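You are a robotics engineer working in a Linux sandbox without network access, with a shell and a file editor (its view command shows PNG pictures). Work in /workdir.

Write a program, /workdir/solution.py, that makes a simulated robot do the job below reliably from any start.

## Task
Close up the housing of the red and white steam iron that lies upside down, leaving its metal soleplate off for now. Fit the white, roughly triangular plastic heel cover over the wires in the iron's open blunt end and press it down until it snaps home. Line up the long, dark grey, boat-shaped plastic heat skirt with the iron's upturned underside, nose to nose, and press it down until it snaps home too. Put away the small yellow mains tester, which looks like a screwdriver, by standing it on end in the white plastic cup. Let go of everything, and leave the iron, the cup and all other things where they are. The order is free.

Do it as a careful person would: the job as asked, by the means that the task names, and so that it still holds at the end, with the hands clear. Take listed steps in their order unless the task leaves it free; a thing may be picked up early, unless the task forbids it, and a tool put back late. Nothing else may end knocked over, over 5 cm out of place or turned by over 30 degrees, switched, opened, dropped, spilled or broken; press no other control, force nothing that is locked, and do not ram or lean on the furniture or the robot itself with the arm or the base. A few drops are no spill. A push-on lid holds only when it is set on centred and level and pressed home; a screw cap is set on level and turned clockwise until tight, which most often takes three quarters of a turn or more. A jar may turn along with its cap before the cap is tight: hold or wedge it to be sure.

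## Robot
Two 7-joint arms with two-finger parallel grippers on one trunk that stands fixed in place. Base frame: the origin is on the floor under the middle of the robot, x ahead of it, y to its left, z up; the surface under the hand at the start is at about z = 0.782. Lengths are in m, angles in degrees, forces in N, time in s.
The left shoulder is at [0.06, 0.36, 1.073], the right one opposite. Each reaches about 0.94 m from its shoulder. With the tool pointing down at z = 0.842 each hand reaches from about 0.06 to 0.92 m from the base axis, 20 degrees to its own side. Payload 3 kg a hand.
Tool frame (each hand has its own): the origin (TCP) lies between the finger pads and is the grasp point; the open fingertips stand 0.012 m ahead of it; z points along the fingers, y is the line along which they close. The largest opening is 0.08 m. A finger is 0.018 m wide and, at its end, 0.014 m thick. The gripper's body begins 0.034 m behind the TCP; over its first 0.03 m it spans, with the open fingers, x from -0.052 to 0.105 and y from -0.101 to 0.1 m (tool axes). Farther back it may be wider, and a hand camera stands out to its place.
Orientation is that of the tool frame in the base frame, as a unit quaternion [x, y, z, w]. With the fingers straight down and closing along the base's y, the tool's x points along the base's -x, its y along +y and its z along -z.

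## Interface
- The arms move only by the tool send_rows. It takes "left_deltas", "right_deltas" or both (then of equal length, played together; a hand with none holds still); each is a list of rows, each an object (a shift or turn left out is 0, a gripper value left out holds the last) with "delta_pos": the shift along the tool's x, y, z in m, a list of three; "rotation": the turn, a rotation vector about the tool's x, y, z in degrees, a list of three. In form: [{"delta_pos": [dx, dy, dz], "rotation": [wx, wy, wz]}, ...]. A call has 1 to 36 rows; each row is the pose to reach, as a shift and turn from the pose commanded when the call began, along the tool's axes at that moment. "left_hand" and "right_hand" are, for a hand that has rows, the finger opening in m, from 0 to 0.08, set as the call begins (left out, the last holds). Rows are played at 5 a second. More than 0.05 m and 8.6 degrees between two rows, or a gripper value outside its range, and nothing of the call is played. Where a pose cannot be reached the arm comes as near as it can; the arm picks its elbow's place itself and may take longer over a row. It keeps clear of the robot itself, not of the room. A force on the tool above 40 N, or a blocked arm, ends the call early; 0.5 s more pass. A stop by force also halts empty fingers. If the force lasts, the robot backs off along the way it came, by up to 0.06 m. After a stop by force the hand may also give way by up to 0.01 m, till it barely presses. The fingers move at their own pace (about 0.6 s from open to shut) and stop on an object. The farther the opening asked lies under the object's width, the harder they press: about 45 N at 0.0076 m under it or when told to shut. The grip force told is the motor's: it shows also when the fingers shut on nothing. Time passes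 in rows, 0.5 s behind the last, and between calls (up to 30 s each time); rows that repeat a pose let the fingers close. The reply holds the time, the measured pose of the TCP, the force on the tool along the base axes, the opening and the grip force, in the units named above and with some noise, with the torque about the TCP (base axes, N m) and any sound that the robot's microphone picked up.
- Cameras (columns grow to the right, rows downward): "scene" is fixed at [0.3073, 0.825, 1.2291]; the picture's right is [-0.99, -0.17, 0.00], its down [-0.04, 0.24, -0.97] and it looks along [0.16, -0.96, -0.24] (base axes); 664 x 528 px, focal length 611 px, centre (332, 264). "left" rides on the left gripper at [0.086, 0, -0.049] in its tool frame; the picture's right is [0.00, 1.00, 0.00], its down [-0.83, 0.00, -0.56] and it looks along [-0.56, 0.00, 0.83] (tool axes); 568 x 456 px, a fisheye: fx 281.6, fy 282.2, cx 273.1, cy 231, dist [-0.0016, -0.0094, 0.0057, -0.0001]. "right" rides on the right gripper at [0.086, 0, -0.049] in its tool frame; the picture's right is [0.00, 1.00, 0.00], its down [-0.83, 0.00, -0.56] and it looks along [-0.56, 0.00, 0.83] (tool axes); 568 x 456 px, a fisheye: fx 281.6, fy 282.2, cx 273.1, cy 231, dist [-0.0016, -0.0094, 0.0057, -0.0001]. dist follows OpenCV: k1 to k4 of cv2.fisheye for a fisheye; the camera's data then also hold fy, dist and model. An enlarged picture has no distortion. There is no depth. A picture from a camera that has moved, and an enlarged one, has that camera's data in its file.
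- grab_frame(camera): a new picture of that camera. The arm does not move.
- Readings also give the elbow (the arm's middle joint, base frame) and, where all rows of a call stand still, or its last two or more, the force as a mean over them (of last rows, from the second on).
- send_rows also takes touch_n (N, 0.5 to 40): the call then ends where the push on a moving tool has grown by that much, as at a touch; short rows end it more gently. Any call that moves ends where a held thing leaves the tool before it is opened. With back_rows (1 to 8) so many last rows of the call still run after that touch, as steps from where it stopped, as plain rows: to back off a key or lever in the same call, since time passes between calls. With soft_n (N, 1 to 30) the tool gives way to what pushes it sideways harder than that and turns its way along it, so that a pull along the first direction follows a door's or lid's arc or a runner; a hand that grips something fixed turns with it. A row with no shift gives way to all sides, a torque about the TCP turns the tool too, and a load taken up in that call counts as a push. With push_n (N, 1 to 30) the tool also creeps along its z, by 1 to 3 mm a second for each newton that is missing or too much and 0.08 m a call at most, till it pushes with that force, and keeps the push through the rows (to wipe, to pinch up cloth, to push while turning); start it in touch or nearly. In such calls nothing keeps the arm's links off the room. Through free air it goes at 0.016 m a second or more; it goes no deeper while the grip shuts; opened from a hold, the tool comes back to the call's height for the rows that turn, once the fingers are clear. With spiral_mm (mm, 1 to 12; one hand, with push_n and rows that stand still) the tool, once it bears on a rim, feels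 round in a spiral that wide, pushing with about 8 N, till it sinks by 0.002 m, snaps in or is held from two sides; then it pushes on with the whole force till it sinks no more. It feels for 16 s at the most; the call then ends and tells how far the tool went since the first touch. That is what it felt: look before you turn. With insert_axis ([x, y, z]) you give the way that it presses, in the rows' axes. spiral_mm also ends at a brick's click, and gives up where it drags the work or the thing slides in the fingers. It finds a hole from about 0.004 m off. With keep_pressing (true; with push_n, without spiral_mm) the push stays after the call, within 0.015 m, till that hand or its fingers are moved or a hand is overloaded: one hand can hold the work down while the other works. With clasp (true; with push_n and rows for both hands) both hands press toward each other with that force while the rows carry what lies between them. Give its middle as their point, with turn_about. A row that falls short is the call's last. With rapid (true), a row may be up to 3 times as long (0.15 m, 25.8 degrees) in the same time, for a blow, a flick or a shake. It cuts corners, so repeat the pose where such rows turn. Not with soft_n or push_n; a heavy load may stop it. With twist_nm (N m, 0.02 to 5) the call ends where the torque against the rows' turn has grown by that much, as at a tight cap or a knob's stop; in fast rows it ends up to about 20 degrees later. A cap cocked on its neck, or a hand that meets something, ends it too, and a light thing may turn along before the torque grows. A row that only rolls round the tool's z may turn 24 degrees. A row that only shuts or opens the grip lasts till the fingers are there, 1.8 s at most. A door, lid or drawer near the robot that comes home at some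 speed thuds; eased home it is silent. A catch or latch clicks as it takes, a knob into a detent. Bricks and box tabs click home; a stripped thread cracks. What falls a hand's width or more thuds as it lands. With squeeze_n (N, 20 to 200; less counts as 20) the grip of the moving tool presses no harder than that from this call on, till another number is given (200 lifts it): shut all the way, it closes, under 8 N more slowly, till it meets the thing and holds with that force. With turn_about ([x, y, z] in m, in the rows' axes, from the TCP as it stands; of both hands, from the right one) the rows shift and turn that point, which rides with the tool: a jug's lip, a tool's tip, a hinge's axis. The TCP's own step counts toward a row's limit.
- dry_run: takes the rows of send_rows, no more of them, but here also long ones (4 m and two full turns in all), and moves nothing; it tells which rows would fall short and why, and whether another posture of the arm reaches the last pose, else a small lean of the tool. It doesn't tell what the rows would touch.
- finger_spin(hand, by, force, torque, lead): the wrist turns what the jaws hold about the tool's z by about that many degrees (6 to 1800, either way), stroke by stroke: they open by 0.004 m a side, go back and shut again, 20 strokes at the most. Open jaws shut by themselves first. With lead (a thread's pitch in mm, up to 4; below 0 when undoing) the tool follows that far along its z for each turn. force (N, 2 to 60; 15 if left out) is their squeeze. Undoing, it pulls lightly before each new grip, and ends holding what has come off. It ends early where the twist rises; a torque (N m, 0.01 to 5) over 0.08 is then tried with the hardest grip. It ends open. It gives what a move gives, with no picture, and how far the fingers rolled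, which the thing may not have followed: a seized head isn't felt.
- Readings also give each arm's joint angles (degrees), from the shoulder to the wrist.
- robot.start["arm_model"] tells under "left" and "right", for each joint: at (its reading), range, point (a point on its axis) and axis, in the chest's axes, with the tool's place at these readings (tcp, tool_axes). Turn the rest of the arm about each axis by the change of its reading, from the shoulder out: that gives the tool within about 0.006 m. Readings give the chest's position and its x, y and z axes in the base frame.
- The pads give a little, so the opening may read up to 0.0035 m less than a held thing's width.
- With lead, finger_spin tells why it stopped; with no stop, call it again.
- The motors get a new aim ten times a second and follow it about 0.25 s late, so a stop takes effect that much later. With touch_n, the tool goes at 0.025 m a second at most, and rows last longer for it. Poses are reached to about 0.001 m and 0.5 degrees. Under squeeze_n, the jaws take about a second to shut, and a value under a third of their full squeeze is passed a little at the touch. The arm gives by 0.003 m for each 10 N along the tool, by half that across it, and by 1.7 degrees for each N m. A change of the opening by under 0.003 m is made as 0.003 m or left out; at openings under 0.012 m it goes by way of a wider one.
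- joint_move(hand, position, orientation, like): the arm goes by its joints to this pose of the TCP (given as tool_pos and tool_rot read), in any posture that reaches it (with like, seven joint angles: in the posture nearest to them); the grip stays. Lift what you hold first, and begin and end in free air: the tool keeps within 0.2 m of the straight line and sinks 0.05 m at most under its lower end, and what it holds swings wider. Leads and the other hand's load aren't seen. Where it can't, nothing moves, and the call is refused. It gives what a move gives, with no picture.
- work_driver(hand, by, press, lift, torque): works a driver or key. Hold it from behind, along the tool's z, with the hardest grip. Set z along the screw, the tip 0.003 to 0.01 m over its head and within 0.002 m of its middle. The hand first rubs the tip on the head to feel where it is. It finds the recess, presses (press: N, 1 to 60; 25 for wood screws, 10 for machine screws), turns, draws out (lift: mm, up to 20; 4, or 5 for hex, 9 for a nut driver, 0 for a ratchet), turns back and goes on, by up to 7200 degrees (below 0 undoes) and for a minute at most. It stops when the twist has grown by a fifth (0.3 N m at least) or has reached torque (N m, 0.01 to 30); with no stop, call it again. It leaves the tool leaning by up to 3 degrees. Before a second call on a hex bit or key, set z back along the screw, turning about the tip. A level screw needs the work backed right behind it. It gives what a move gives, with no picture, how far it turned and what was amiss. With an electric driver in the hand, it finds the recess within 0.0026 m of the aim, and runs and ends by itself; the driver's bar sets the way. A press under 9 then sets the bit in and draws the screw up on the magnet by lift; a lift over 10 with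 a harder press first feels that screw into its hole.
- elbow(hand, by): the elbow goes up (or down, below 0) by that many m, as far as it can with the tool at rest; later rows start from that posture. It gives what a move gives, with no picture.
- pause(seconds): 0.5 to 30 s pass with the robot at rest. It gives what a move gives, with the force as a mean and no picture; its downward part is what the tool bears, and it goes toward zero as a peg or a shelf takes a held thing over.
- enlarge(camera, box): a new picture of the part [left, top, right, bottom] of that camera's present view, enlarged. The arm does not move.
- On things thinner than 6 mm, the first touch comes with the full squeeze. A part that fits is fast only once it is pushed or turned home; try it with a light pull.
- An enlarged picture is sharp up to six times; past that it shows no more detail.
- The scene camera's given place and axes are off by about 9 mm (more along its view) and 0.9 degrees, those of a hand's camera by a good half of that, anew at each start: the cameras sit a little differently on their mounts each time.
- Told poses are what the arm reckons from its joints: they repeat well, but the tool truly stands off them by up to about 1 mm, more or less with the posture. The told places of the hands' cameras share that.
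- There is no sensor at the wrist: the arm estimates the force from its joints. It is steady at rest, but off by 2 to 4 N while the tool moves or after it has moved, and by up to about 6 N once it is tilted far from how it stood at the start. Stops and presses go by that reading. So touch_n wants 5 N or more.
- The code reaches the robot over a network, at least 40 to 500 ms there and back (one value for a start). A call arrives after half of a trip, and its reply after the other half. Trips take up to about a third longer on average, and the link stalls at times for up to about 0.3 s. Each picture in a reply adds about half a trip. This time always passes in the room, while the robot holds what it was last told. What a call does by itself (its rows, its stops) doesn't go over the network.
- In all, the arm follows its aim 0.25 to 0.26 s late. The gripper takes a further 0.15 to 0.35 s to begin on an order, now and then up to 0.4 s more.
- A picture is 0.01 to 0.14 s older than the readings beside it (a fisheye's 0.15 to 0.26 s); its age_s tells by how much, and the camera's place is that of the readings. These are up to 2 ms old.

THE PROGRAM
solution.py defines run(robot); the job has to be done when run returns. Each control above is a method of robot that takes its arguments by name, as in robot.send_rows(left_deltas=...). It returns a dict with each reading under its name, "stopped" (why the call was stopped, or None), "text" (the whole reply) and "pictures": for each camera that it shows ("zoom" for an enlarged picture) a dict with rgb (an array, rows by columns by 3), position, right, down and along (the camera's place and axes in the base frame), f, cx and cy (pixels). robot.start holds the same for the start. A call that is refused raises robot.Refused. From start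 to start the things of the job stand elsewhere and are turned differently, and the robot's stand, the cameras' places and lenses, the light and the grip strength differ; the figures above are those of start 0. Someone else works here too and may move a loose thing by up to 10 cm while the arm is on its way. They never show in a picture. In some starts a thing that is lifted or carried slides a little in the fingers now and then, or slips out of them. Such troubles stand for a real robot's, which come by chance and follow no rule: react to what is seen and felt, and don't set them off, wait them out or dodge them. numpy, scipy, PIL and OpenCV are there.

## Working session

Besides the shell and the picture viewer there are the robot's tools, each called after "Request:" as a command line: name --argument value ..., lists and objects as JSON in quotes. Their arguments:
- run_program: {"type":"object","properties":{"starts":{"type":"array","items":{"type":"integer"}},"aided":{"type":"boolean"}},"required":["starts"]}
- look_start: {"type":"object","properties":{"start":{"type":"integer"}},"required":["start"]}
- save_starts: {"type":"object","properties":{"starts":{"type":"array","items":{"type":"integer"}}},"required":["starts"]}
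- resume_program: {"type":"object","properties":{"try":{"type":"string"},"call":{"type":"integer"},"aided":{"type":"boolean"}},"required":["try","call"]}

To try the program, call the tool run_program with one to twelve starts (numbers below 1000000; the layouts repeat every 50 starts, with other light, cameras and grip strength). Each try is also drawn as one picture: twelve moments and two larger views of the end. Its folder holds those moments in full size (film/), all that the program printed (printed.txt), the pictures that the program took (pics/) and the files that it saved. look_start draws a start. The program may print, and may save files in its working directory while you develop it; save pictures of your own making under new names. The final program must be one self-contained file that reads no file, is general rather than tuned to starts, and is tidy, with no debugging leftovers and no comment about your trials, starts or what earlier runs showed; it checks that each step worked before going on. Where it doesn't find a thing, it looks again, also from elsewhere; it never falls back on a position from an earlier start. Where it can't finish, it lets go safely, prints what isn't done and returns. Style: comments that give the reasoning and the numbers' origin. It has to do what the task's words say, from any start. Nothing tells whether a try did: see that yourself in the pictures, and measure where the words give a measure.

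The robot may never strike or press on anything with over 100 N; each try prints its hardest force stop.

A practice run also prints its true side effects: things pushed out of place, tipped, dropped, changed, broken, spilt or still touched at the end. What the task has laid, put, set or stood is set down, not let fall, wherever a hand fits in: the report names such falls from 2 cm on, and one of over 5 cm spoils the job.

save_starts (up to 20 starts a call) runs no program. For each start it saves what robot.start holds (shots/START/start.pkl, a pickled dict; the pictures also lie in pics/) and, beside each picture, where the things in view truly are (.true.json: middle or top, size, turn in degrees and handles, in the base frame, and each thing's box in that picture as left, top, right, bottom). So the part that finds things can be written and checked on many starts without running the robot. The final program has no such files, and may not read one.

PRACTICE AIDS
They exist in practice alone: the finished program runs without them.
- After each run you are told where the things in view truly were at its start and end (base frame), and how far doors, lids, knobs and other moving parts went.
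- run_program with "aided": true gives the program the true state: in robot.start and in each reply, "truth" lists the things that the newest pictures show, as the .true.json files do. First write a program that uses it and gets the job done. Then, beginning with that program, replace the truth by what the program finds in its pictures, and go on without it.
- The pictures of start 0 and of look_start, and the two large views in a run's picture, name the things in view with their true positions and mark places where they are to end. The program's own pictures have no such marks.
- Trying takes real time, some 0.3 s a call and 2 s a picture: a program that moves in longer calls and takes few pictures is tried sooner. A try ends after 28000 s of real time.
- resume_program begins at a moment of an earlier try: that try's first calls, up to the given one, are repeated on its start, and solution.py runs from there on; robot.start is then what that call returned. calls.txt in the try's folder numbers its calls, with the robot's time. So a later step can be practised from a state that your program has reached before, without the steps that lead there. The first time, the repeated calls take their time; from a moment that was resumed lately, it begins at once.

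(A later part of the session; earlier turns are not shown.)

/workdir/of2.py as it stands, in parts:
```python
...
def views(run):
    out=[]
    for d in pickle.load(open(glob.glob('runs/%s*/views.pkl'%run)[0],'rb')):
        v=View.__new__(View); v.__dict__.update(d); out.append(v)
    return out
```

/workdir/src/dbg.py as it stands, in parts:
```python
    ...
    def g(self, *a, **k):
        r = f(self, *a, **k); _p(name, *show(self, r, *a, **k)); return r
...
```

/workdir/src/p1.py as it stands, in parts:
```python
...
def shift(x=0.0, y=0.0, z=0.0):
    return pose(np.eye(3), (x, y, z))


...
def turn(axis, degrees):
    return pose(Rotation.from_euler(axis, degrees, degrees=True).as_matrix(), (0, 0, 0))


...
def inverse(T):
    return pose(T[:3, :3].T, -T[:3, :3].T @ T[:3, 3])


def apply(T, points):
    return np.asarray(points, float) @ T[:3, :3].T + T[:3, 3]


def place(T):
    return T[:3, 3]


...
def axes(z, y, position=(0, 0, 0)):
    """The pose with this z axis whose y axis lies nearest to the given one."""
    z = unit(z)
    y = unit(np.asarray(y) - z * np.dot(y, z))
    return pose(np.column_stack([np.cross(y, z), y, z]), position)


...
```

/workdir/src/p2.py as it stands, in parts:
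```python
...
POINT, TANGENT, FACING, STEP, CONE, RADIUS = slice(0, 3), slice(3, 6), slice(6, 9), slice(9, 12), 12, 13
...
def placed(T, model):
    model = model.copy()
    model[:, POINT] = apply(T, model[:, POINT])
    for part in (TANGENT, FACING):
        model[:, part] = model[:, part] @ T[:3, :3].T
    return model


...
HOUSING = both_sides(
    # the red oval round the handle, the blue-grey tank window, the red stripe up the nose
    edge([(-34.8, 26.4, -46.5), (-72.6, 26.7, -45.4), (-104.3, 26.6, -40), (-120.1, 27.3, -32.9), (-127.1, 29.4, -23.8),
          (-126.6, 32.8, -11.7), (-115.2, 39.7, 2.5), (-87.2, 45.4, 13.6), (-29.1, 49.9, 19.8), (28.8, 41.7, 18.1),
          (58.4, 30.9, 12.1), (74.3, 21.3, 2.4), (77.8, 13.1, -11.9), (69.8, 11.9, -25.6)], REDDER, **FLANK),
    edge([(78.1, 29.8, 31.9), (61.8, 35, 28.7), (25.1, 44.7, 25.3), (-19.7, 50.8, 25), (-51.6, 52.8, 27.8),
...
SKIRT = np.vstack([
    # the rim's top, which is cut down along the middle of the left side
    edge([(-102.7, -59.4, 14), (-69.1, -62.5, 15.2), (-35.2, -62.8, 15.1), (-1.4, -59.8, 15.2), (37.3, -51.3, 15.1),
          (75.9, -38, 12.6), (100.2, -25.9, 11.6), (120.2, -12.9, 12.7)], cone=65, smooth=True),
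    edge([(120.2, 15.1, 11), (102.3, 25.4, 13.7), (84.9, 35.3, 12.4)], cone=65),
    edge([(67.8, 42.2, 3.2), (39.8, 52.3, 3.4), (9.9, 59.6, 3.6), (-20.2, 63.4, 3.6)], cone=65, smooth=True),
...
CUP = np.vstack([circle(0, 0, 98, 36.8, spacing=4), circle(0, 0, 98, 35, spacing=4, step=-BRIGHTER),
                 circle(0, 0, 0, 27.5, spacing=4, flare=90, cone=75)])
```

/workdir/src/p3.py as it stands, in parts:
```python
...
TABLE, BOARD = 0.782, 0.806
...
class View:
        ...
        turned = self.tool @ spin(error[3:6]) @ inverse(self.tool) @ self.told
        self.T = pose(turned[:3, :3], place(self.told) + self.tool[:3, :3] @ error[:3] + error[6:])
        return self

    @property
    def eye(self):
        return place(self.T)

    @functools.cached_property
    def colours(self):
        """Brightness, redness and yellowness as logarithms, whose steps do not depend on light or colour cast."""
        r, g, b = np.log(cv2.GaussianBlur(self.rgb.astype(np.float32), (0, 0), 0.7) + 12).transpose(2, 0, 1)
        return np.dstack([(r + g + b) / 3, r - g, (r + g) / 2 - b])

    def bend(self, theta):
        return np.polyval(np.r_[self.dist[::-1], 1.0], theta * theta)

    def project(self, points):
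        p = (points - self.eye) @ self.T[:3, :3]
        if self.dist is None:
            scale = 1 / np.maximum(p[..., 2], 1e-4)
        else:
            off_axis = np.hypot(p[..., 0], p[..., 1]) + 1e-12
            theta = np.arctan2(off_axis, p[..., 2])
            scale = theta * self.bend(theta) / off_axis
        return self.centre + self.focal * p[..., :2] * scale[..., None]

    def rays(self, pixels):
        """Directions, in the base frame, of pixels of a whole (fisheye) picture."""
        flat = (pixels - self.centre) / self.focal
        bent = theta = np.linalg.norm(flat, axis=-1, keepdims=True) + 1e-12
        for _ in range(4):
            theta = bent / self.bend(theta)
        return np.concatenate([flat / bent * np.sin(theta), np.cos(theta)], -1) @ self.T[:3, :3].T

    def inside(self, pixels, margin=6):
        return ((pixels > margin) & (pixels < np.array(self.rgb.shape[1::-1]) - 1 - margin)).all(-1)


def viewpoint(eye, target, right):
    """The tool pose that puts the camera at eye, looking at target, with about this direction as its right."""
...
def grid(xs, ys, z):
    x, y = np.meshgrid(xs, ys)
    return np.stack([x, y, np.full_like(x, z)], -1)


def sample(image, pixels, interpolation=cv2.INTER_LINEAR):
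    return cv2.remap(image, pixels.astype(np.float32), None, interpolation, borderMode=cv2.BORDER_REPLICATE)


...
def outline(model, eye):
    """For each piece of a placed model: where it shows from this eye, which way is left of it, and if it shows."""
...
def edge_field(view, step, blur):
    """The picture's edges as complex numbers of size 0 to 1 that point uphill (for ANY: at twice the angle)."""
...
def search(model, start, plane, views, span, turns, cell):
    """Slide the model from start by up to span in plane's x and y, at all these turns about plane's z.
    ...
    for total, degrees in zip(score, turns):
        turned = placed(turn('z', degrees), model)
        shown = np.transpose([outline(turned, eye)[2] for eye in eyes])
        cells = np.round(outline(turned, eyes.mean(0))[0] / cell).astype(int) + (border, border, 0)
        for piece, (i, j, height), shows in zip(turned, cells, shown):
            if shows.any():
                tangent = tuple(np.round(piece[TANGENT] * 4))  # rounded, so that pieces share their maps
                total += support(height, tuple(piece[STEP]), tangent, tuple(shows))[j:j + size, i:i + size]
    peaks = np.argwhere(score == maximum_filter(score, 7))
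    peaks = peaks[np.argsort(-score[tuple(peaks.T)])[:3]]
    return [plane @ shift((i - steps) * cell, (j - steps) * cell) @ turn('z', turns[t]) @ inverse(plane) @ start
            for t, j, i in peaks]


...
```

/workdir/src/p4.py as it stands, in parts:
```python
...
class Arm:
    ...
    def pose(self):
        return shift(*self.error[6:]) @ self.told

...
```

```bash
cd /workdir; for d in runs/037*; do echo == $d; grep -E "SETBACK|!|touch|see_in_hand|hold|press_home|tester_in|dry" $d/trace.txt | cut -c1-170; done
```

```text
== runs/037_start0
 35  91.4 ! ['stopped in row 6 (right hand): the held thing left the tool; the commanded pose is now the measured one']
 35  91.4 SETBACK the mains tester slipped out of the right hand
 58 132.3 see_in_hand right mains tester [-0.1 -0.1 -8.2  0.4  6.2  0.2] [0.44]
 60 137.6 touch stopped in row 8 (right hand): [0.3711, -0.0102, 0.907] [1.4, -0.8, 1.6] 13
 67 150.4 tester_in_cup True
 82 191.9 see_in_hand right heat skirt [-0.7  0.4 -0.9  0.4  0.7 -0. ] [0.66]
 85 194.6 see_in_hand right heat skirt [-0.6  0.  -1.1  0.3  0.7 -0.1] [0.63]
102 216.2 ! ['heard: snap']
103 217.3 press_home True [1.7, -2.5, 2.3]
119 254.0 see_in_hand left heel cover [ 1.5  0.4 -1.2  0.2 -0.1 -0.9] [0.85, 0.64]
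125 263.5 see_in_hand right heel cover [-0.7  0.8 -0.6 -0.4  0.1  0.2] [0.74]
131 275.7 hold [ 8.8  0.8 -0.8 -0.4  0.1  0.2] [0.78]
148 295.5 ! ['heard: snap']
148 295.5 press_home True [-0.6, -0.5, 2.2]
== runs/037_start13
 39 104.7 see_in_hand right mains tester [-0.3 -0.4 -2.1  0.3 -0.2 -0.6] [0.41]
 41 111.2 touch stopped in row 10 (right hand) [0.4015, -0.0669, 0.9043] [0.3, 1.1, 4.2] 14
 48 124.7 tester_in_cup True
 62 167.1 see_in_hand right heat skirt [-0.3 -0.3 -0.4 -0.   0.4 -0.1] [0.7]
 65 170.3 see_in_hand right heat skirt [-0.3 -0.5 -1.  -0.   1.  -0.2] [0.59]
 83 194.3 ! ['heard: snap']
 84 195.6 press_home True [1.3, 2.5, 3.4]
 99 232.6 see_in_hand left heel cover [ 1.8  0.8 -0.5 -0.1  0.5 -1.1] [0.9, 0.66]
105 243.3 see_in_hand right heel cover [ 0.3  0.6 -0.2 -0.5  0.   0.4] [0.71]
111 256.8 hold [ 1.6  0.6 -0.4 -0.5  0.   0.5] [0.72]
120 270.1 ! ['heard: snap']
121 271.4 press_home True [0.9, 1.9, 1.9]
== runs/037_start18
 38 102.2 see_in_hand right mains tester [ 2.8 -0.6 -3.9  0.4  2.   0.3] [0.48]
 40 108.0 touch stopped in row 8 (right hand): [0.3327, -0.0636, 0.9093] [1.0, -3.1, 0.4] 13
 47 121.4 tester_in_cup True
 62 164.8 see_in_hand right heat skirt [-0.7  0.4 -0.8  0.5  0.4 -0.3] [0.68]
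 65 167.9 see_in_hand right heat skirt [-0.9  0.2 -1.1  0.5  0.4 -0.3] [0.6]
 83 191.1 ! ['heard: snap']
 84 192.3 press_home True [-2.4, -0.6, 2.3]
 99 229.8 see_in_hand left heel cover [ 2.1 -0.3 -2.4  0.3 -0.6 -1.2] [0.92, 0.72]
105 240.1 see_in_hand right heel cover [-0.8  0.9 -0.1 -0.5 -0.5  0.5] [0.77]
111 253.4 hold [ 8.4  0.8 -0.2 -0.5 -0.6  0.5] [0.79]
128 274.9 press_home False [-0.6, 0.1, -0.3]
128 274.9 SETBACK the heel cover did not snap home
129 278.2 ! ['heard: snap']
131 283.8 ! ['stopped in row 4 (right hand): the held thing left the tool; the commanded pose is now the measured one']
131 283.8 SETBACK the heel cover slipped out of the right hand
139 301.0 dry left hand would fall short: row 7, 8, 9, 10, 11, 12 (row 7: the arm is stretched; short by 0.022 m and 0.0 degrees; no clear posture reaches the last pose f
144 309.3 dry left hand would fall short: row 9, 10, 11, 12, 13 (row 9: the arm is stretched; short by 0.073 m and 7.0 degrees; no clear posture reaches the last pose fro
145 309.3 dry left hand would fall short: row 9, 10, 11, 12, 13 (row 9: the arm is stretched; short by 0.073 m and 7.0 degrees; no clear posture reaches the last pose fro
146 309.3 dry left hand would fall short: row 12, 13, 14, 15, 16, 17 (row 12: the arm is stretched; short by 0.039 m and 5.0 degrees; no clear posture reaches the last po
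149 313.2 SETBACK no hand can get at the heel cover
153 322.2 SETBACK no hand can get at the heel cover
159 335.2 dry left hand would fall short: row 5, 6, 7, 8, 9, 10, 11, 12, 13, 14, 15, 16, 17, 18, 19, 20, 21, 22, 23, 24, 25, 26, 27, 28, 29, 30, 31, 32, 33, 34 (row 5: jo
161 340.9 dry right hand would fall short: row 10, 11, 12, 13, 14, 15, 16, 17, 18 (row 10: the arm is stretched; short by 0.003 m and 1.0 degrees; no clear posture reache
161 340.9 SETBACK no hand can get at the heel cover
165 348.5 SETBACK no hand can get at the heel cover
170 361.4 SETBACK no hand can get at the heel cover
176 376.9 dry left hand would fall short: row 13, 14, 15, 16, 17, 18, 19, 20 (row 13: the arm is stretched; short by 0.024 m and 4.0 degrees; no clear posture reaches the
177 376.9 dry left hand would fall short: row 13, 14, 15, 16, 17, 18, 19, 20 (row 13: the arm is stretched; short by 0.024 m and 4.0 degrees; no clear posture reaches the
182 386.2 dry left hand would fall short: row 9, 10, 11, 12, 13 (row 9: the arm is stretched; short by 0.07 m and 7.0 degrees; no clear posture reaches the last pose from
183 386.2 dry left hand would fall short: row 9, 10, 11, 12, 13 (row 9: the arm is stretched; short by 0.07 m and 7.0 degrees; no clear posture reaches the last pose from
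184 386.2 dry left hand would fall short: row 12, 13, 14, 15, 16, 17 (row 12: the arm is stretched; short by 0.039 m and 5.0 degrees; no clear posture reaches the last po
191 400.9 SETBACK the heel cover is no longer where it was
195 412.1 SETBACK no hand can get at the heel cover
198 421.5 SETBACK no hand can get at the heel cover
203 435.5 dry left hand would fall short: row 13, 14, 15, 16, 17, 18, 19, 20 (row 13: the arm is stretched; short by 0.026 m and 5.0 degrees; no clear posture reaches the
204 435.5 dry left hand would fall short: row 13, 14, 15, 16, 17, 18, 19, 20 (row 13: the arm is stretched; short by 0.026 m and 5.0 degrees; no clear posture reaches the
209 445.3 dry left hand would fall short: row 9, 10, 11, 12, 13 (row 9: the arm is stretched; short by 0.07 m and 7.0 degrees; no clear posture reaches the last pose from
211 446.7 dry left hand would fall short: row 9, 10, 11, 12, 13 (row 9: the arm is stretched; short by 0.071 m and 7.0 degrees; no clear posture reaches the last pose fro
212 446.7 dry left hand would fall short: row 12, 13, 14, 15, 16, 17 (row 12: the arm is stretched; short by 0.036 m and 5.0 degrees; no clear posture reaches the last po
215 450.7 SETBACK no hand can get at the heel cover
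219 460.1 SETBACK no hand can get at the heel cover
224 473.0 SETBACK no hand can get at the heel cover
230 488.4 dry left hand would fall short: row 13, 14, 15, 16, 17, 18, 19, 20 (row 13: the arm is stretched; short by 0.022 m and 4.0 degrees; no clear posture reaches the
231 488.4 dry left hand would fall short: row 13, 14, 15, 16, 17, 18, 19, 20 (row 13: the arm is stretched; short by 0.022 m and 4.0 degrees; no clear posture reaches the
236 497.4 dry left hand would fall short: row 9, 10, 11, 12, 13 (row 9: the arm is stretched; short by 0.075 m and 7.0 degrees; no clear posture reaches the last pose fro
237 497.4 dry left hand would fall short: row 9, 10, 11, 12, 13 (row 9: the arm is stretched; short by 0.075 m and 7.0 degrees; no clear posture reaches the last pose fro
238 497.4 dry left hand would fall short: row 12, 13, 14, 15, 16, 17 (row 12: the arm is stretched; short by 0.043 m and 6.0 degrees; no clear posture reaches the last po
241 501.6 SETBACK no hand can get at the heel cover
245 511.1 SETBACK no hand can get at the heel cover
251 523.7 dry left hand would fall short: row 5, 6, 7, 8, 9, 10, 11, 12, 13, 14, 15, 16, 17, 18, 19, 20, 21, 22, 23, 24, 25, 26, 27, 28, 29, 30, 31, 32, 33, 34 (row 5: th
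253 529.0 dry right hand would fall short: row 11, 12, 13, 14, 15, 16, 17, 18 (row 11: the arm is stretched; short by 0.036 m and 8.0 degrees; no clear posture reaches th
253 529.0 SETBACK no hand can get at the heel cover
259 541.4 dry left hand would fall short: row 7, 8, 9, 10, 11, 12, 13, 14, 15, 16, 17, 18 (row 7: the arm is stretched; short by 0.025 m and 3.0 degrees; no clear posture
260 541.4 dry left hand would fall short: row 7, 8, 9, 10, 11, 12, 13, 14, 15, 16, 17, 18 (row 7: the arm is stretched; short by 0.025 m and 3.0 degrees; no clear posture
261 541.4 dry left hand would fall short: row 5, 6, 7, 8, 9, 10, 11, 12, 13, 14 (row 5: the arm is stretched; short by 0.022 m and 1.0 degrees; no clear posture reaches t
262 541.4 dry left hand would fall short: row 6, 7, 8, 9, 10, 11, 12, 13, 14, 15 (row 6: the arm is stretched; short by 0.052 m and 3.0 degrees; no clear posture reaches 
263 541.4 dry left hand would fall short: row 7, 8, 9, 10, 11, 12, 13, 14, 15, 16, 17, 18 (row 7: the arm is stretched; short by 0.049 m and 5.0 degrees; no clear posture
264 541.4 dry right hand would fall short: row 5, 6, 7, 8, 9, 10 (row 5: the arm is stretched; short by 0.087 m and 2.0 degrees; no clear posture reaches the last pose fr
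265 541.4 dry right hand would fall short: row 5, 6, 7, 8, 9, 10, 11 (row 5: the arm is stretched; short by 0.085 m and 2.0 degrees; no clear posture reaches the last pos
265 541.4 SETBACK no hand can get at the heel cover
269 550.1 dry left hand would fall short: row 7, 8, 9, 10, 11, 12, 13, 14 (row 7: the arm is stretched; short by 0.07 m and 3.0 degrees; no clear posture reaches the last
270 550.1 dry left hand would fall short: row 7, 8, 9, 10, 11, 12, 13, 14 (row 7: the arm is stretched; short by 0.07 m and 3.0 degrees; no clear posture reaches the last
271 550.1 dry left hand would fall short: row 9, 10, 11, 12, 13, 14, 15, 16, 17, 18, 19, 20, 21 (row 9: the arm is stretched; short by 0.031 m and 4.0 degrees; no clear p
272 550.1 dry left hand would fall short: row 10, 11, 12, 13, 14, 15, 16, 17, 18, 19, 20, 21 (row 10: the arm is stretched; short by 0.005 m and 1.0 degrees; no clear pos
273 550.1 dry left hand would fall short: row 6, 7, 8, 9, 10, 11, 12, 13, 14, 15 (row 6: the arm is stretched; short by 0.012 m and 0.0 degrees; no clear posture reaches 
274 550.1 dry right hand would fall short: row 12, 13 (row 12: the arm is stretched; short by 0.025 m and 7.0 degrees; another posture of the arm reaches the last pose)
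275 550.1 dry right hand would fall short: row 9, 10, 11, 12, 13, 14, 15, 16 (row 9: the arm is stretched; short by 0.013 m and 3.0 degrees; no clear posture reaches the 
276 550.1 dry right hand would fall short: row 13, 14 (row 13: the arm is stretched; short by 0.026 m and 7.0 degrees; another posture of the arm reaches the last pose)
277 550.1 dry right hand would fall short: row 9, 10, 11, 12, 13, 14, 15 (row 9: the arm is stretched; short by 0.039 m and 7.0 degrees; no clear posture reaches the last
277 550.1 SETBACK no hand can get at the heel cover
283 562.7 dry left hand would fall short: row 7, 8, 9, 10, 11, 12, 13, 14 (row 7: the arm is stretched; short by 0.08 m and 2.0 degrees; no clear posture reaches the last
284 562.7 dry left hand would fall short: row 7, 8, 9, 10, 11, 12, 13, 14 (row 7: the arm is stretched; short by 0.08 m and 2.0 degrees; no clear posture reaches the last
285 562.7 dry left hand would fall short: row 10, 11, 12, 13, 14, 15, 16, 17, 18, 19, 20, 21, 22, 23 (row 10: the arm is stretched; short by 0.043 m and 6.0 degrees; no c
286 562.7 dry left hand would fall short: row 11, 12, 13, 14, 15, 16, 17, 18, 19, 20, 21, 22, 23 (row 11: the arm is stretched; short by 0.013 m and 2.0 degrees; no clear
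287 562.7 dry left hand would fall short: row 6, 7, 8, 9, 10, 11, 12, 13, 14, 15 (row 6: the arm is stretched; short by 0.023 m and 1.0 degrees; no clear posture reaches 
288 562.7 dry right hand would fall short: row 12, 13, 14, 15, 16, 17 (row 12: the arm is stretched; short by 0.008 m and 2.0 degrees; no clear posture reaches the last p
289 562.7 dry right hand would fall short: row 8, 9, 10, 11, 12, 13, 14 (row 8: the arm is stretched; short by 0.04 m and 6.0 degrees; no clear posture reaches the last p
290 562.7 dry right hand would fall short: row 10, 11, 12, 13, 14 (row 10: the arm is stretched; short by 0.027 m and 6.0 degrees; no clear posture reaches the last pose 
291 562.7 dry right hand would fall short: row 10, 11, 12, 13, 14, 15, 16, 17 (row 10: the arm is stretched; short by 0.036 m and 8.0 degrees; no clear posture reaches th
291 562.7 SETBACK no hand can get at the heel cover
299 582.7 dry left hand would fall short: row 7, 8, 9, 10, 11, 12, 13, 14 (row 7: the arm is stretched; short by 0.063 m and 3.0 degrees; no clear posture reaches the las
300 582.7 dry left hand would fall short: row 7, 8, 9, 10, 11, 12, 13, 14 (row 7: the arm is stretched; short by 0.063 m and 3.0 degrees; no clear posture reaches the las
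301 582.7 dry left hand would fall short: row 10, 11, 12, 13, 14, 15, 16, 17, 18, 19, 20, 21, 22 (row 10: the arm is stretched; short by 0.053 m and 8.0 degrees; no clear
302 582.7 dry left hand would fall short: row 11, 12, 13, 14, 15, 16, 17, 18, 19, 20, 21, 22 (row 11: the arm is stretched; short by 0.018 m and 3.0 degrees; no clear pos
303 582.7 dry left hand would fall short: row 6, 7, 8, 9, 10, 11, 12, 13, 14, 15 (row 6: the arm is stretched; short by 0.009 m and 0.0 degrees; no clear posture reaches 
304 582.7 dry right hand would fall short: row 13, 14, 15 (row 13: the arm is stretched; short by 0.029 m and 8.0 degrees; another posture of the arm reaches the last pos
305 582.7 dry right hand would fall short: row 9, 10, 11, 12, 13, 14, 15 (row 9: the arm is stretched; short by 0.034 m and 6.0 degrees; no clear posture reaches the last
306 582.7 dry right hand would fall short: row 12, 13 (row 12: the arm is stretched; short by 0.03 m and 8.0 degrees; another posture of the arm reaches the last pose)
307 582.7 dry right hand would fall short: row 9, 10, 11, 12, 13, 14, 15, 16 (row 9: the arm is stretched; short by 0.008 m and 2.0 degrees; no clear posture reaches the 
307 582.7 SETBACK no hand can get at the heel cover
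313 595.7 dry left hand would fall short: row 7, 8, 9, 10, 11, 12, 13, 14, 15 (row 7: the arm is stretched; short by 0.074 m and 6.0 degrees; no clear posture reaches the
314 595.7 dry left hand would fall short: row 7, 8, 9, 10, 11, 12, 13, 14, 15 (row 7: the arm is stretched; short by 0.074 m and 6.0 degrees; no clear posture reaches the
315 595.7 dry left hand would fall short: row 6, 7, 8, 9, 10, 11, 12, 13, 14, 15 (row 6: the arm is stretched; short by 0.022 m and 2.0 degrees; no clear posture reaches 
316 595.7 dry left hand would fall short: row 7, 8, 9, 10, 11, 12, 13, 14, 15 (row 7: the arm is stretched; short by 0.078 m and 6.0 degrees; no clear posture reaches the
317 595.7 dry left hand would fall short: row 6, 7, 8, 9, 10, 11, 12, 13, 14, 15 (row 6: the arm is stretched; short by 0.02 m and 2.0 degrees; no clear posture reaches t
318 595.7 dry right hand would fall short: row 6, 7, 8, 9 (row 6: the arm is stretched; short by 0.063 m and 6.0 degrees; no clear posture reaches the last pose from here
319 595.7 dry right hand would fall short: row 13, 14, 15, 16, 17, 18, 19, 20, 21, 22 (row 13: the arm is stretched; short by 0.016 m and 5.0 degrees; no clear posture re
320 595.7 dry right hand would fall short: row 17, 18, 19, 20, 21, 22 (row 17: the arm is stretched; short by 0.021 m and 8.0 degrees; no clear posture reaches the last p
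321 595.7 dry right hand would fall short: row 5, 6, 7, 8, 9 (row 5: the arm is stretched; short by 0.075 m and 6.0 degrees; no clear posture reaches the last pose from h
321 595.7 SETBACK no hand can get at the heel cover
== runs/037_start4
 38  87.3 see_in_hand right mains tester [ 0.5 -0.9 -0.6  0.  -0.9 -1.2] [0.4]
< truncated lines 133-355 >
...nd): the held thing left the tool; the commanded pose is now the measured one']
402 903.7 SETBACK the heel cover slipped out of the left hand
414 927.9 ! ['stopped in row 7 (left hand): the held thing left the tool; the commanded pose is now the measured one']
414 927.9 SETBACK the heel cover slipped out of the left hand
429 961.2 see_in_hand left heel cover [ 3.7  0.8 -2.5  0.9 -3.4  0.1] [0.9, 0.66]
435 971.7 see_in_hand right heel cover [-1.6  0.7 -0.3 -0.5  0.4  0.6] [0.73]
437 977.9 ! ['left hand out of reach, approached as far as the arm can: row 13 (row 13: the arm is stretched; short by 0.006 m and 6.0 degrees)']
437 977.9 SETBACK the left arm fell short of its goal
442 992.8 see_in_hand right heel cover [ 4.7 -3.3 -0.7 -0.4 -0.  -1.1] [0.67]
448 1007.8 dry left hand would fall short: row 26, 27, 28, 29 (row 26: joint 7 at its end (1 is at the shoulder); short by 0.001 m and 132.0 degrees; another posture of t
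449 1007.8 dry left hand would fall short: row 26, 27, 28, 29, 30, 31, 32, 33 (row 26: joint 7 at its end (1 is at the shoulder); short by 0.002 m and 126.0 degrees; anot
450 1007.8 dry left hand would fall short: row 25, 26, 27, 28, 29, 30, 31, 32, 33, 34, 35, 36 (row 25: joint 7 at its end (1 is at the shoulder); short by 0.002 m and 118
451 1007.8 dry left hand would fall short: row 26, 27, 28, 29 (row 26: joint 7 at its end (1 is at the shoulder); short by 0.003 m and 126.0 degrees; another posture of t
452 1007.8 dry left hand would fall short: row 26, 27, 28, 29 (row 26: joint 7 at its end (1 is at the shoulder); short by 0.003 m and 135.0 degrees; another posture of t
453 1007.8 dry left hand would fall short: row 26, 27, 28, 29, 30, 31, 32, 33 (row 26: joint 7 at its end (1 is at the shoulder); short by 0.003 m and 123.0 degrees; anot
454 1007.8 dry left hand would fall short: row 26, 27, 28, 29, 30, 31, 32, 33 (row 26: joint 7 at its end (1 is at the shoulder); short by 0.002 m and 128.0 degrees; anot
455 1007.8 dry left hand would fall short: row 25, 26, 27, 28, 29, 30, 31, 32, 33, 34, 35, 36 (row 25: joint 7 at its end (1 is at the shoulder); short by 0.002 m and 120
456 1007.8 dry left hand would fall short: row 25, 26, 27, 28, 29, 30, 31, 32, 33, 34, 35, 36 (row 25: joint 7 at its end (1 is at the shoulder); short by 0.001 m and 119
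460 1020.6 touch stopped in row 7 (left hand):  [0.5609, 0.0703, 0.7979] [-0.5, 1.2, 2.2] 8
475 1053.4 see_in_hand left heel cover [ 3.6  0.8 -2.3  0.5 -2.4 -0. ] [0.86, 0.64]
481 1063.5 see_in_hand right heel cover [-0.9  0.4  0.1 -0.5 -0.   0.3] [0.72]
483 1069.5 ! ['left hand out of reach, approached as far as the arm can: row 12 (row 12: the arm is stretched; short by 0.004 m and 3.0 degrees)']
483 1069.5 SETBACK the left arm fell short of its goal
488 1084.3 see_in_hand right heel cover [-0.8 -0.5 -0.9 -0.5 -0.1  0.2] [0.7]
494 1098.7 dry left hand would fall short: row 26, 27, 28, 29, 30 (row 26: joint 7 at its end (1 is at the shoulder); short by 0.001 m and 136.0 degrees; another posture 
495 1098.7 dry left hand would fall short: row 26, 27, 28, 29, 30, 31, 32, 33 (row 26: joint 7 at its end (1 is at the shoulder); short by 0.002 m and 127.0 degrees; anot
496 1098.7 dry left hand would fall short: row 25, 26, 27, 28, 29, 30, 31, 32, 33, 34, 35, 36 (row 25: joint 7 at its end (1 is at the shoulder); short by 0.001 m and 124
497 1098.7 dry left hand would fall short: row 26, 27, 28, 29, 30 (row 26: joint 7 at its end (1 is at the shoulder); short by 0.003 m and 131.0 degrees; another posture 
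498 1098.7 dry left hand would fall short: row 26, 27, 28, 29, 30 (row 26: joint 7 at its end (1 is at the shoulder); short by 0.003 m and 138.0 degrees; another posture 
499 1098.7 dry left hand would fall short: row 26, 27, 28, 29, 30, 31, 32, 33 (row 26: joint 7 at its end (1 is at the shoulder); short by 0.003 m and 123.0 degrees; anot
500 1098.7 dry left hand would fall short: row 26, 27, 28, 29, 30, 31, 32, 33 (row 26: joint 7 at its end (1 is at the shoulder); short by 0.002 m and 129.0 degrees; anot
501 1098.7 dry left hand would fall short: row 25, 26, 27, 28, 29, 30, 31, 32, 33, 34, 35, 36 (row 25: joint 7 at its end (1 is at the shoulder); short by 0.002 m and 121
502 1098.7 dry left hand would fall short: row 25, 26, 27, 28, 29, 30, 31, 32, 33, 34, 35, 36 (row 25: joint 7 at its end (1 is at the shoulder); short by 0.001 m and 125
517 1130.9 touch stopped in row 16 (left hand): [0.5803, 0.2022, 0.7975] [0.6, 1.3, 1.9] 18
522 1144.3 see_in_hand left heel cover [ 2.6  0.9 -0.5 -0.6  0.8 -1. ] [0.84, 0.61]
528 1155.0 see_in_hand right heel cover [-1.3  0.2 -0.  -0.6  0.1 -0.2] [0.72]
530 1161.6 ! ['left hand out of reach, approached as far as the arm can: row 12 (row 12: the arm is stretched; short by 0.006 m and 4.0 degrees)']
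530 1161.6 SETBACK the left arm fell short of its goal
535 1176.4 see_in_hand right heel cover [-0.8 -1.  -0.8 -0.6 -0.1 -0.2] [0.68]
541 1190.5 dry left hand would fall short: row 26, 27, 28, 29, 30 (row 26: joint 7 at its end (1 is at the shoulder); short by 0.001 m and 135.0 degrees; another posture 
542 1190.5 dry left hand would fall short: row 26, 27, 28, 29, 30, 31, 32, 33 (row 26: joint 7 at its end (1 is at the shoulder); short by 0.002 m and 127.0 degrees; anot
543 1190.5 dry left hand would fall short: row 25, 26, 27, 28, 29, 30, 31, 32, 33, 34, 35, 36 (row 25: joint 7 at its end (1 is at the shoulder); short by 0.001 m and 124
544 1190.5 dry left hand would fall short: row 26, 27, 28, 29, 30 (row 26: joint 7 at its end (1 is at the shoulder); short by 0.003 m and 131.0 degrees; another posture 
545 1190.5 dry left hand would fall short: row 26, 27, 28, 29, 30 (row 26: joint 7 at its end (1 is at the shoulder); short by 0.002 m and 138.0 degrees; another posture 
546 1190.5 dry left hand would fall short: row 26, 27, 28, 29, 30, 31, 32, 33 (row 26: joint 7 at its end (1 is at the shoulder); short by 0.003 m and 123.0 degrees; anot
547 1190.5 dry left hand would fall short: row 26, 27, 28, 29, 30, 31, 32, 33 (row 26: joint 7 at its end (1 is at the shoulder); short by 0.002 m and 129.0 degrees; anot
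548 1190.5 dry left hand would fall short: row 25, 26, 27, 28, 29, 30, 31, 32, 33, 34, 35, 36 (row 25: joint 7 at its end (1 is at the shoulder); short by 0.003 m and 119
549 1190.5 dry left hand would fall short: row 13, 14, 25, 26, 27, 28, 29, 30, 31, 32, 33, 34, 35, 36 (row 13: the arm is stretched; short by 0.002 m and 6.0 degrees; ano
553 1202.7 touch stopped in row 8 (left hand):  [0.5792, -0.0795, 0.7997] [0.1, 0.5, 2.0] 8
568 1236.7 see_in_hand left heel cover [ 3.5  0.9 -2.9  0.6 -2.5 -0.1] [0.89, 0.65]
574 1247.0 see_in_hand right heel cover [-1.7  0.4  0.1 -0.3  0.1  0.1] [0.72]
576 1253.5 ! ['left hand out of reach, approached as far as the arm can: row 13 (row 13: the arm is stretched; short by 0.01 m and 8.0 degrees)']
576 1253.5 SETBACK the left arm fell short of its goal
581 1268.3 see_in_hand right heel cover [ 3.8 -3.3 -0.8 -0.4 -0.2 -1.4] [0.69]
587 1282.3 dry left hand would fall short: row 26, 27, 28, 29 (row 26: joint 7 at its end (1 is at the shoulder); short by 0.001 m and 131.0 degrees; another posture of t
588 1282.3 dry left hand would fall short: row 26, 27, 28, 29, 30, 31, 32, 33 (row 26: joint 7 at its end (1 is at the shoulder); short by 0.002 m and 126.0 degrees; anot
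589 1282.3 dry left hand would fall short: row 25, 26, 27, 28, 29, 30, 31, 32, 33, 34, 35, 36 (row 25: joint 7 at its end (1 is at the shoulder); short by 0.001 m and 122
590 1282.3 dry left hand would fall short: row 26, 27, 28, 29 (row 26: joint 7 at its end (1 is at the shoulder); short by 0.003 m and 126.0 degrees; another posture of t
591 1282.3 dry left hand would fall short: row 26, 27, 28, 29 (row 26: joint 7 at its end (1 is at the shoulder); short by 0.002 m and 135.0 degrees; another posture of t
592 1282.3 dry left hand would fall short: row 26, 27, 28, 29, 30, 31, 32, 33 (row 26: joint 7 at its end (1 is at the shoulder); short by 0.003 m and 123.0 degrees; anot
593 1282.3 dry left hand would fall short: row 26, 27, 28, 29, 30, 31, 32, 33 (row 26: joint 7 at its end (1 is at the shoulder); short by 0.001 m and 129.0 degrees; anot
594 1282.3 dry left hand would fall short: row 25, 26, 27, 28, 29, 30, 31, 32, 33, 34, 35, 36 (row 25: joint 7 at its end (1 is at the shoulder); short by 0.002 m and 119
595 1282.3 dry left hand would fall short: row 25, 26, 27, 28, 29, 30, 31, 32, 33, 34, 35, 36 (row 25: joint 7 at its end (1 is at the shoulder); short by 0.001 m and 123
597 1287.0 ! ['heard: thud', 'stopped in row 10 (left hand): the held thing left the tool; the commanded pose is now the measured one']
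597 1287.0 SETBACK the heel cover slipped out of the left hand
607 1310.3 touch stopped in row 17 (left hand): [0.5084, 0.1363, 0.7973] [-0.5, -0.3, 1.9] 18
609 1312.4 dry left hand would fall short: row 25, 26, 27, 28, 29 (row 25: joint 7 at its end (1 is at the shoulder); short by 0.002 m and 101.0 degrees; another posture 
610 1312.4 dry left hand would fall short: row 25, 26, 27, 28, 29 (row 25: joint 7 at its end (1 is at the shoulder); short by 0.004 m and 135.0 degrees; another posture 
611 1312.4 dry left hand would fall short: row 26, 27, 28, 29, 30, 31, 32, 33 (row 26: joint 2, 7 at its end (1 is at the shoulder); short by 0.003 m and 97.0 degrees; an
612 1312.4 dry left hand would fall short: row 26, 27, 28, 29, 30, 31, 32, 33 (row 26: joint 7 at its end (1 is at the shoulder); short by 0.003 m and 127.0 degrees; anot
613 1312.4 dry left hand would fall short: row 25, 26, 27, 28, 29, 30, 31, 32, 33, 34, 35, 36 (row 25: joint 2, 7 at its end (1 is at the shoulder); short by 0.001 m and 
614 1312.4 dry left hand would fall short: row 25, 26, 27, 28, 29, 30, 31, 32, 33, 34, 35, 36 (row 25: joint 7 at its end (1 is at the shoulder); short by 0.003 m and 127
618 1325.0 touch stopped in row 7 (left hand):  [0.6295, -0.0419, 0.8014] [0.4, 0.5, 1.6] 8
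626 1339.5 touch stopped in row 17 (left hand): [0.562, -0.0713, 0.7973] [-0.9, 0.4, 1.8] 18
631 1352.7 see_in_hand left heel cover [ 2.7  1.  -0.1 -0.2  0.1 -0.4] [0.91, 0.62]
637 1363.3 see_in_hand right heel cover [-1.1  0.4 -0.1 -0.5  0.2 -0.4] [0.73]
639 1369.7 ! ['left hand out of reach, approached as far as the arm can: row 12 (row 12: the arm is stretched; short by 0.006 m and 4.0 degrees)']
639 1369.7 SETBACK the left arm fell short of its goal
644 1384.5 see_in_hand right heel cover [ 1.9 -0.7 -0.8 -0.4 -0.1 -0.6] [0.67]
650 1398.5 dry left hand would fall short: row 27, 28, 29, 30 (row 27: joint 7 at its end (1 is at the shoulder); short by 0.001 m and 132.0 degrees; another posture of t
651 1398.5 dry left hand would fall short: row 26, 27, 28, 29, 30, 31, 32, 33 (row 26: joint 7 at its end (1 is at the shoulder); short by 0.001 m and 127.0 degrees; anot
652 1398.5 dry left hand would fall short: row 25, 26, 27, 28, 29, 30, 31, 32, 33, 34, 35, 36 (row 25: joint 7 at its end (1 is at the shoulder); short by 0.001 m and 123
653 1398.5 dry left hand would fall short: row 27, 28, 29, 30 (row 27: joint 7 at its end (1 is at the shoulder); short by 0.003 m and 125.0 degrees; another posture of t
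654 1398.5 dry left hand would fall short: row 27, 28, 29, 30 (row 27: joint 7 at its end (1 is at the shoulder); short by 0.002 m and 136.0 degrees; another posture of t
655 1398.5 dry left hand would fall short: row 26, 27, 28, 29, 30, 31, 32, 33 (row 26: joint 7 at its end (1 is at the shoulder); short by 0.003 m and 123.0 degrees; anot
656 1398.5 dry left hand would fall short: row 26, 27, 28, 29, 30, 31, 32, 33 (row 26: joint 7 at its end (1 is at the shoulder); short by 0.002 m and 128.0 degrees; anot
657 1398.5 dry left hand would fall short: row 25, 26, 27, 28, 29, 30, 31, 32, 33, 34, 35, 36 (row 25: joint 7 at its end (1 is at the shoulder); short by 0.003 m and 119
658 1398.5 dry left hand would fall short: row 14, 25, 26, 27, 28, 29, 30, 31, 32, 33, 34, 35, 36 (row 14: the arm is stretched; short by 0.003 m and 7.0 degrees; another
662 1410.7 touch stopped in row 8 (left hand):  [0.5788, 0.0609, 0.7975] [-0.3, -0.8, 2.0] 8
677 1443.5 see_in_hand left heel cover [ 3.6  0.7 -2.7  0.6 -2.4  0.1] [0.92, 0.65]
683 1454.1 see_in_hand right heel cover [-1.4  1.1  0.4 -0.5 -0.2  0.6] [0.72]
685 1460.2 ! ['left hand out of reach, approached as far as the arm can: row 12 (row 12: the arm is stretched; short by 0.006 m and 4.0 degrees)']
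685 1460.2 SETBACK the left arm fell short of its goal
690 1475.0 see_in_hand right heel cover [ 4.3 -2.9 -0.4 -0.5 -0.5 -1.1] [0.7]
696 1489.3 dry left hand would fall short: row 26, 27, 28, 29 (row 26: joint 7 at its end (1 is at the shoulder); short by 0.001 m and 131.0 degrees; another posture of t
697 1489.3 dry left hand would fall short: row 26, 27, 28, 29, 30, 31, 32, 33 (row 26: joint 7 at its end (1 is at the shoulder); short by 0.001 m and 126.0 degrees; anot
698 1489.3 dry left hand would fall short: row 25, 26, 27, 28, 29, 30, 31, 32, 33, 34, 35, 36 (row 25: joint 7 at its end (1 is at the shoulder); short by 0.001 m and 122
699 1489.3 dry left hand would fall short: row 26, 27, 28, 29 (row 26: joint 7 at its end (1 is at the shoulder); short by 0.003 m and 126.0 degrees; another posture of t
700 1489.3 dry left hand would fall short: row 26, 27, 28, 29 (row 26: joint 7 at its end (1 is at the shoulder); short by 0.002 m and 135.0 degrees; another posture of t
701 1489.3 dry left hand would fall short: row 26, 27, 28, 29, 30, 31, 32, 33 (row 26: joint 7 at its end (1 is at the shoulder); short by 0.003 m and 123.0 degrees; anot
702 1489.3 dry left hand would fall short: row 26, 27, 28, 29, 30, 31, 32, 33 (row 26: joint 7 at its end (1 is at the shoulder); short by 0.001 m and 128.0 degrees; anot
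703 1489.3 dry left hand would fall short: row 25, 26, 27, 28, 29, 30, 31, 32, 33, 34, 35, 36 (row 25: joint 7 at its end (1 is at the shoulder); short by 0.003 m and 118
704 1489.3 dry left hand would fall short: row 13, 14, 15, 25, 26, 27, 28, 29, 30, 31, 32, 33, 34, 35, 36 (row 13: the arm is stretched; short by 0.002 m and 6.0 degrees;
708 1502.1 touch stopped in row 8 (left hand):  [0.563, 0.071, 0.7998] [-0.2, 0.3, 0.9] 8
723 1534.9 see_in_hand left heel cover [ 3.3  0.7 -1.7  0.3 -1.8 -1.2] [0.9, 0.66]
729 1545.0 see_in_hand right heel cover [-0.3  1.1  0.4 -0.4 -0.2  0.4] [0.73]
731 1551.1 ! ['left hand out of reach, approached as far as the arm can: row 12 (row 12: the arm is stretched; short by 0.006 m and 4.0 degrees)']
731 1551.1 SETBACK the left arm fell short of its goal
733 1558.4 ! ['heard: thud', 'stopped in row 9 (right hand): the held thing left the tool; the commanded pose is now the measured one']
733 1558.4 SETBACK the heel cover slipped out of the right hand
740 1574.0 SETBACK the heel cover is no longer where it was
747 1589.1 SETBACK the heel cover is no longer where it was
754 1604.5 SETBACK the heel cover is no longer where it was
763 1622.4 SETBACK the heel cover is no longer where it was
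```

```bash
cd /workdir && ls -la runs/037_start45 | head -20; cat runs/037_start45/printed.txt; cat runs/037_start45/trace.txt; tail -3 runs/037_start45/calls.txt; free -g; nproc
```

```text
total 1176
drwxr-xr-x  4 agent agent    4096 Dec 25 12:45 .
drwxr-xr-x 51 agent agent    4096 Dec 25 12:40 ..
-rw-r--r--  1 agent agent     518 Jan  1  1970 calls.txt
drwxr-xr-x  2 agent agent    4096 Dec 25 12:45 film
-rw-r--r--  1 agent agent 1107635 Jan  1  1970 film.png
drwxr-xr-x  2 agent agent    4096 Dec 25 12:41 pics
-rw-r--r--  1 agent agent       0 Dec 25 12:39 printed.txt
-rw-r--r--  1 agent agent   68026 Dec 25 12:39 solution.py
-rw-r--r--  1 agent agent     153 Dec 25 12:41 trace.txt
 26  42.6 calibrate [ 1.44  1.68 -0.84 -0.79  0.8   7.46  0.54  0.1   1.18] [ 3.26 -0.18 -5.99 -0.48  3.28 -6.54  0.    0.    0.  ] 0.000577341152570028
24 40.7 s grab_frame
25 42.6 s send_rows
26 42.7 s grab_frame
               total        used        free      shared  buff/cache   available
Mem:               3           0           3           0           0           3
Swap:              0           0           0
2
```

```bash
cd /workdir && cat > tr.sh <<'E'
#!/bin/sh
# tr.sh RUN [from] [to]: compact trace
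awk -v a=${2:-0} -v b=${3:-9999} '$1>=a && $1<=b' runs/$1/trace.txt | grep -v " dry " | sed -e 's/; the commanded pose.*//' -e 's/approached as far as the arm can: //' | cut -c1-${4:-150}
E
chmod +x tr.sh; ./tr.sh 037_start4 85 175; echo; ./tr.sh 037_start18 100 135; sed -n 108,133p runs/037_start18/calls.txt | tr '\n' ';'
```

```text
 87 218.9 spot heel cover True [590.4  98.9 791.7 -37.9   1. ] [0.6, 0.63]
 90 226.7 track heel cover [589.7  98.9 790.9 -37.8   1. ] [0.98, 0.83]
 92 230.2 track heel cover [590.5  99.3 789.5 -37.8   1. ] [0.86, 0.84]
 94 238.2 close_on left heel cover 0.0041 [2]
 98 250.3 see_in_hand left heel cover [ 1.8  0.1 -4.3  1.3 -2.9  0.6] [0.84, 0.57]
100 258.3 close_on right heel cover 0.0144 [1]
104 263.4 see_in_hand right heel cover [ 0.9  0.5 -0.4 -0.4 -0.3 -0.6] [0.67]
106 271.4 ! ['left hand out of reach, row 12 (row 12: the arm is stretched; short by 0.008 m and 7.0 degrees)']
106 271.4 SETBACK the left arm fell short of its goal
108 280.4 ! ['stopped in row 13 (right hand): the held thing left the tool
108 280.4 SETBACK the heel cover slipped out of the right hand
112 291.9 spot heel cover True [565.4 -32.2 791.4 127.5   1. ] [0.96, 0.6]
117 299.6 track heel cover [565.6 -31.9 790.4 127.5   1. ] [0.97, 0.84]
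119 302.5 track heel cover [566.2 -32.6 789.7 127.4   1. ] [0.84, 0.76]
121 310.9 close_on left heel cover 0.0041 [4]
130 336.7 track heel cover [590.2  96.7 790.7 -39.    1. ] [0.86, 0.98, 0.84]
132 339.6 track heel cover [590.4  97.1 789.6 -39.1   1. ] [0.87, 0.83]
134 348.1 close_on left heel cover 0.0041 [2]
135 350.3 ! ['stopped in row 6 (left hand): the held thing left the tool
135 350.3 SETBACK the heel cover slipped out of the left hand
139 360.6 spot heel cover True [595.4  78.2 792.2 -40.9   1. ] [0.85, 0.95, 0.62]
142 366.1 track heel cover [595.2  78.  790.4 -40.8   1. ] [0.98, 0.83]
144 369.5 track heel cover [595.6  78.4 789.  -40.8   1. ] [0.82, 0.8]
146 377.6 close_on left heel cover 0.0041 [2]
147 379.8 ! ['stopped in row 5 (left hand): the held thing left the tool
147 379.8 SETBACK the heel cover slipped out of the left hand
151 390.6 spot heel cover True [600.   69.  791.7 -42.4   1. ] [0.87, 0.97, 0.63]
154 396.3 track heel cover [599.2  68.9 790.4 -42.3   1. ] [0.98, 0.84]
156 399.3 track heel cover [600.   69.7 789.  -42.3   1. ] [0.83, 0.81]
158 407.5 close_on left heel cover 0.0041 [2]
162 419.5 see_in_hand left heel cover [ 1.  -0.  -1.4  0.   0.1 -0.7] [0.83, 0.55]
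164 427.5 close_on right heel cover 0.0144 [1]
168 433.4 see_in_hand right heel cover [ 1.2  0.1 -0.1  0.3 -0.1 -0.3] [0.66]
170 441.4 ! ['left hand out of reach, row 12 (row 12: the arm is stretched; short by 0.006 m and 4.0 degrees)']
170 441.4 SETBACK the left arm fell short of its goal
175 457.4 see_in_hand right heel cover [11.4 -1.1 -0.7 -0.  -0.1 -0.4] [0.7]

101 236.0 close_on right heel cover 0.0143 [1]
105 240.1 see_in_hand right heel cover [-0.8  0.9 -0.1 -0.5 -0.5  0.5] [0.77]
108 250.2 track iron [ 895.2 -113.   866.1   65.2    1. ] [0.82]
111 253.4 track iron [ 896.4 -112.2  866.5   65.     1. ] [0.74]
111 253.4 hold [ 8.4  0.8 -0.2 -0.5 -0.6  0.5] [0.79]
128 274.9 press_home False [-0.6, 0.1, -0.3]
128 274.9 SETBACK the heel cover did not snap home
129 278.2 ! ['heard: snap']
131 283.8 ! ['stopped in row 4 (right hand): the held thing left the tool
131 283.8 SETBACK the heel cover slipped out of the right hand
134 291.3 spot heel cover False [ 823.6 -267.4 1000.7 -122.1   -0. ] [0.35, 0.34]
108 250.4 s enlarge;109 253.4 s send_rows;110 253.6 s grab_frame;111 253.8 s enlarge;112 256.1 s send_rows;113 258.7 s send_rows;114 259.8 s send_rows;115 260.9 s send_rows;116 261.9 s send_rows;117 263.0 s send_rows;118 264.1 s send_rows;119 265.1 s send_rows;120 266.2 s send_rows;121 267.3 s send_rows;122 268.3 s send_rows;123 269.4 s send_rows;124 270.5 s send_rows;125 271.5 s send_rows;126 272.6 s send_rows;127 273.7 s send_rows;128 274.9 s send_rows;129 278.2 s send_rows;130 282.3 s send_rows;131 283.8 s send_rows;132 287.7 s send_rows;133 291.3 s send_rows;
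```

```bash
cd /workdir && cat > /tmp/mem.py <<'E'
import resource,sys
exec(open('of2.py').read())
V=views('037_start4')[:12]
for name,m,z,turns in (('housing',HOUSING,BOARD+0.061,range(0,360,4)),('skirt',SKIRT,BOARD+0.122,range(0,360,4)),('cup',CUP,TABLE,[0])):
  for x in (0.44,0.86):
    t=time.time(); s=shift(x,0,z); g=search(m,s,s,V,0.22,turns,0.004)
    print(name,x,(place(g[0])*1000).round(),round(time.time()-t,1),'s',resource.getrusage(resource.RUSAGE_SELF).ru_maxrss//1024,'MB')
E
python /tmp/mem.py
python - <<'E'
s=open('/workdir/src/p3.py').read()
old=s[s.index("    @functools.cache\n    def fields(step):"):s.index("    peaks = np.argwhere")]
new='''    @functools.cache
    def fields(step):
        return [edge_field(v, step, 0.6 * cell * v.focal[0] / np.linalg.norm(v.eye - place(start))) for v in views]

    # Pieces in the same layer of cells that look alike and show in the same views share one map of support.
    eyes, layers = apply(inverse(plane), [view.eye for view in views]), {}
    for t, degrees in enumerate(turns):
        turned = placed(turn('z', degrees), model)
        shown = np.transpose([outline(turned, eye)[2] for eye in eyes])
        cells = np.round(outline(turned, eyes.mean(0))[0] / cell).astype(int) + (border, border, 0)
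        for piece, (i, j, height), shows in zip(turned, cells, shown):
            if shows.any():
                kind = tuple(np.round(piece[TANGENT] * 4)), tuple(np.flatnonzero(shows))
                layers.setdefault((height, tuple(piece[STEP])), {}).setdefault(kind, []).append((t, i, j))

    score = np.zeros((len(turns), size, size), np.float32)
    for (height, step), kinds in layers.items():
        points, seen = apply(plane, grid(ticks, ticks, height * cell)), {}
        for k in {k for _, showing in kinds for k in showing}:
            # The edges that view k shows in this layer, and how its pixels move along the plane's three axes.
            pixels = views[k].project(points)
            seen[k] = (sample(fields(step)[k], pixels).view(np.complex64)[..., 0] * views[k].inside(pixels),
                       np.complex64([(views[k].project(points + 1e-4 * axis) - pixels) @ (1, 1j)
                                     for axis in plane[:3, :3].T]))
        for (tangent, showing), cells in kinds.items():
            support = 0
            for found, moves in map(seen.get, showing):
                undo = 1j * np.tensordot(np.float32(tangent), moves, 1).conj()  # turns the piece's left to angle 0
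                support = support + (found * (undo / (np.abs(undo) + 1e-9)) ** (1 if any(step) else 2)).real
            for t, i, j in cells:
                score[t] += support[j:j + size, i:i + size]
'''
open('/workdir/src/p3.py','w').write(s.replace(old,new))
E
python /tmp/mem.py
```

```text
housing 0.44 [640. 100. 867.] 2.3 s 548 MB
housing 0.86 [940. -60. 867.] 4.9 s 1107 MB
skirt 0.44 [656. -24. 928.] 5.6 s 1107 MB
skirt 0.86 [932. -32. 928.] 3.6 s 1107 MB
cup 0.44 [348. -48. 782.] 0.5 s 1107 MB
cup 0.86 [1080. -156.  782.] 0.5 s 1107 MB
housing 0.44 [640. 100. 867.] 1.7 s 244 MB
housing 0.86 [940. -60. 867.] 3.5 s 244 MB
skirt 0.44 [656. -24. 928.] 5.6 s 271 MB
skirt 0.86 [932. -32. 928.] 3.6 s 272 MB
cup 0.44 [348. -48. 782.] 0.5 s 272 MB
cup 0.86 [1080. -156.  782.] 0.5 s 272 MB
```

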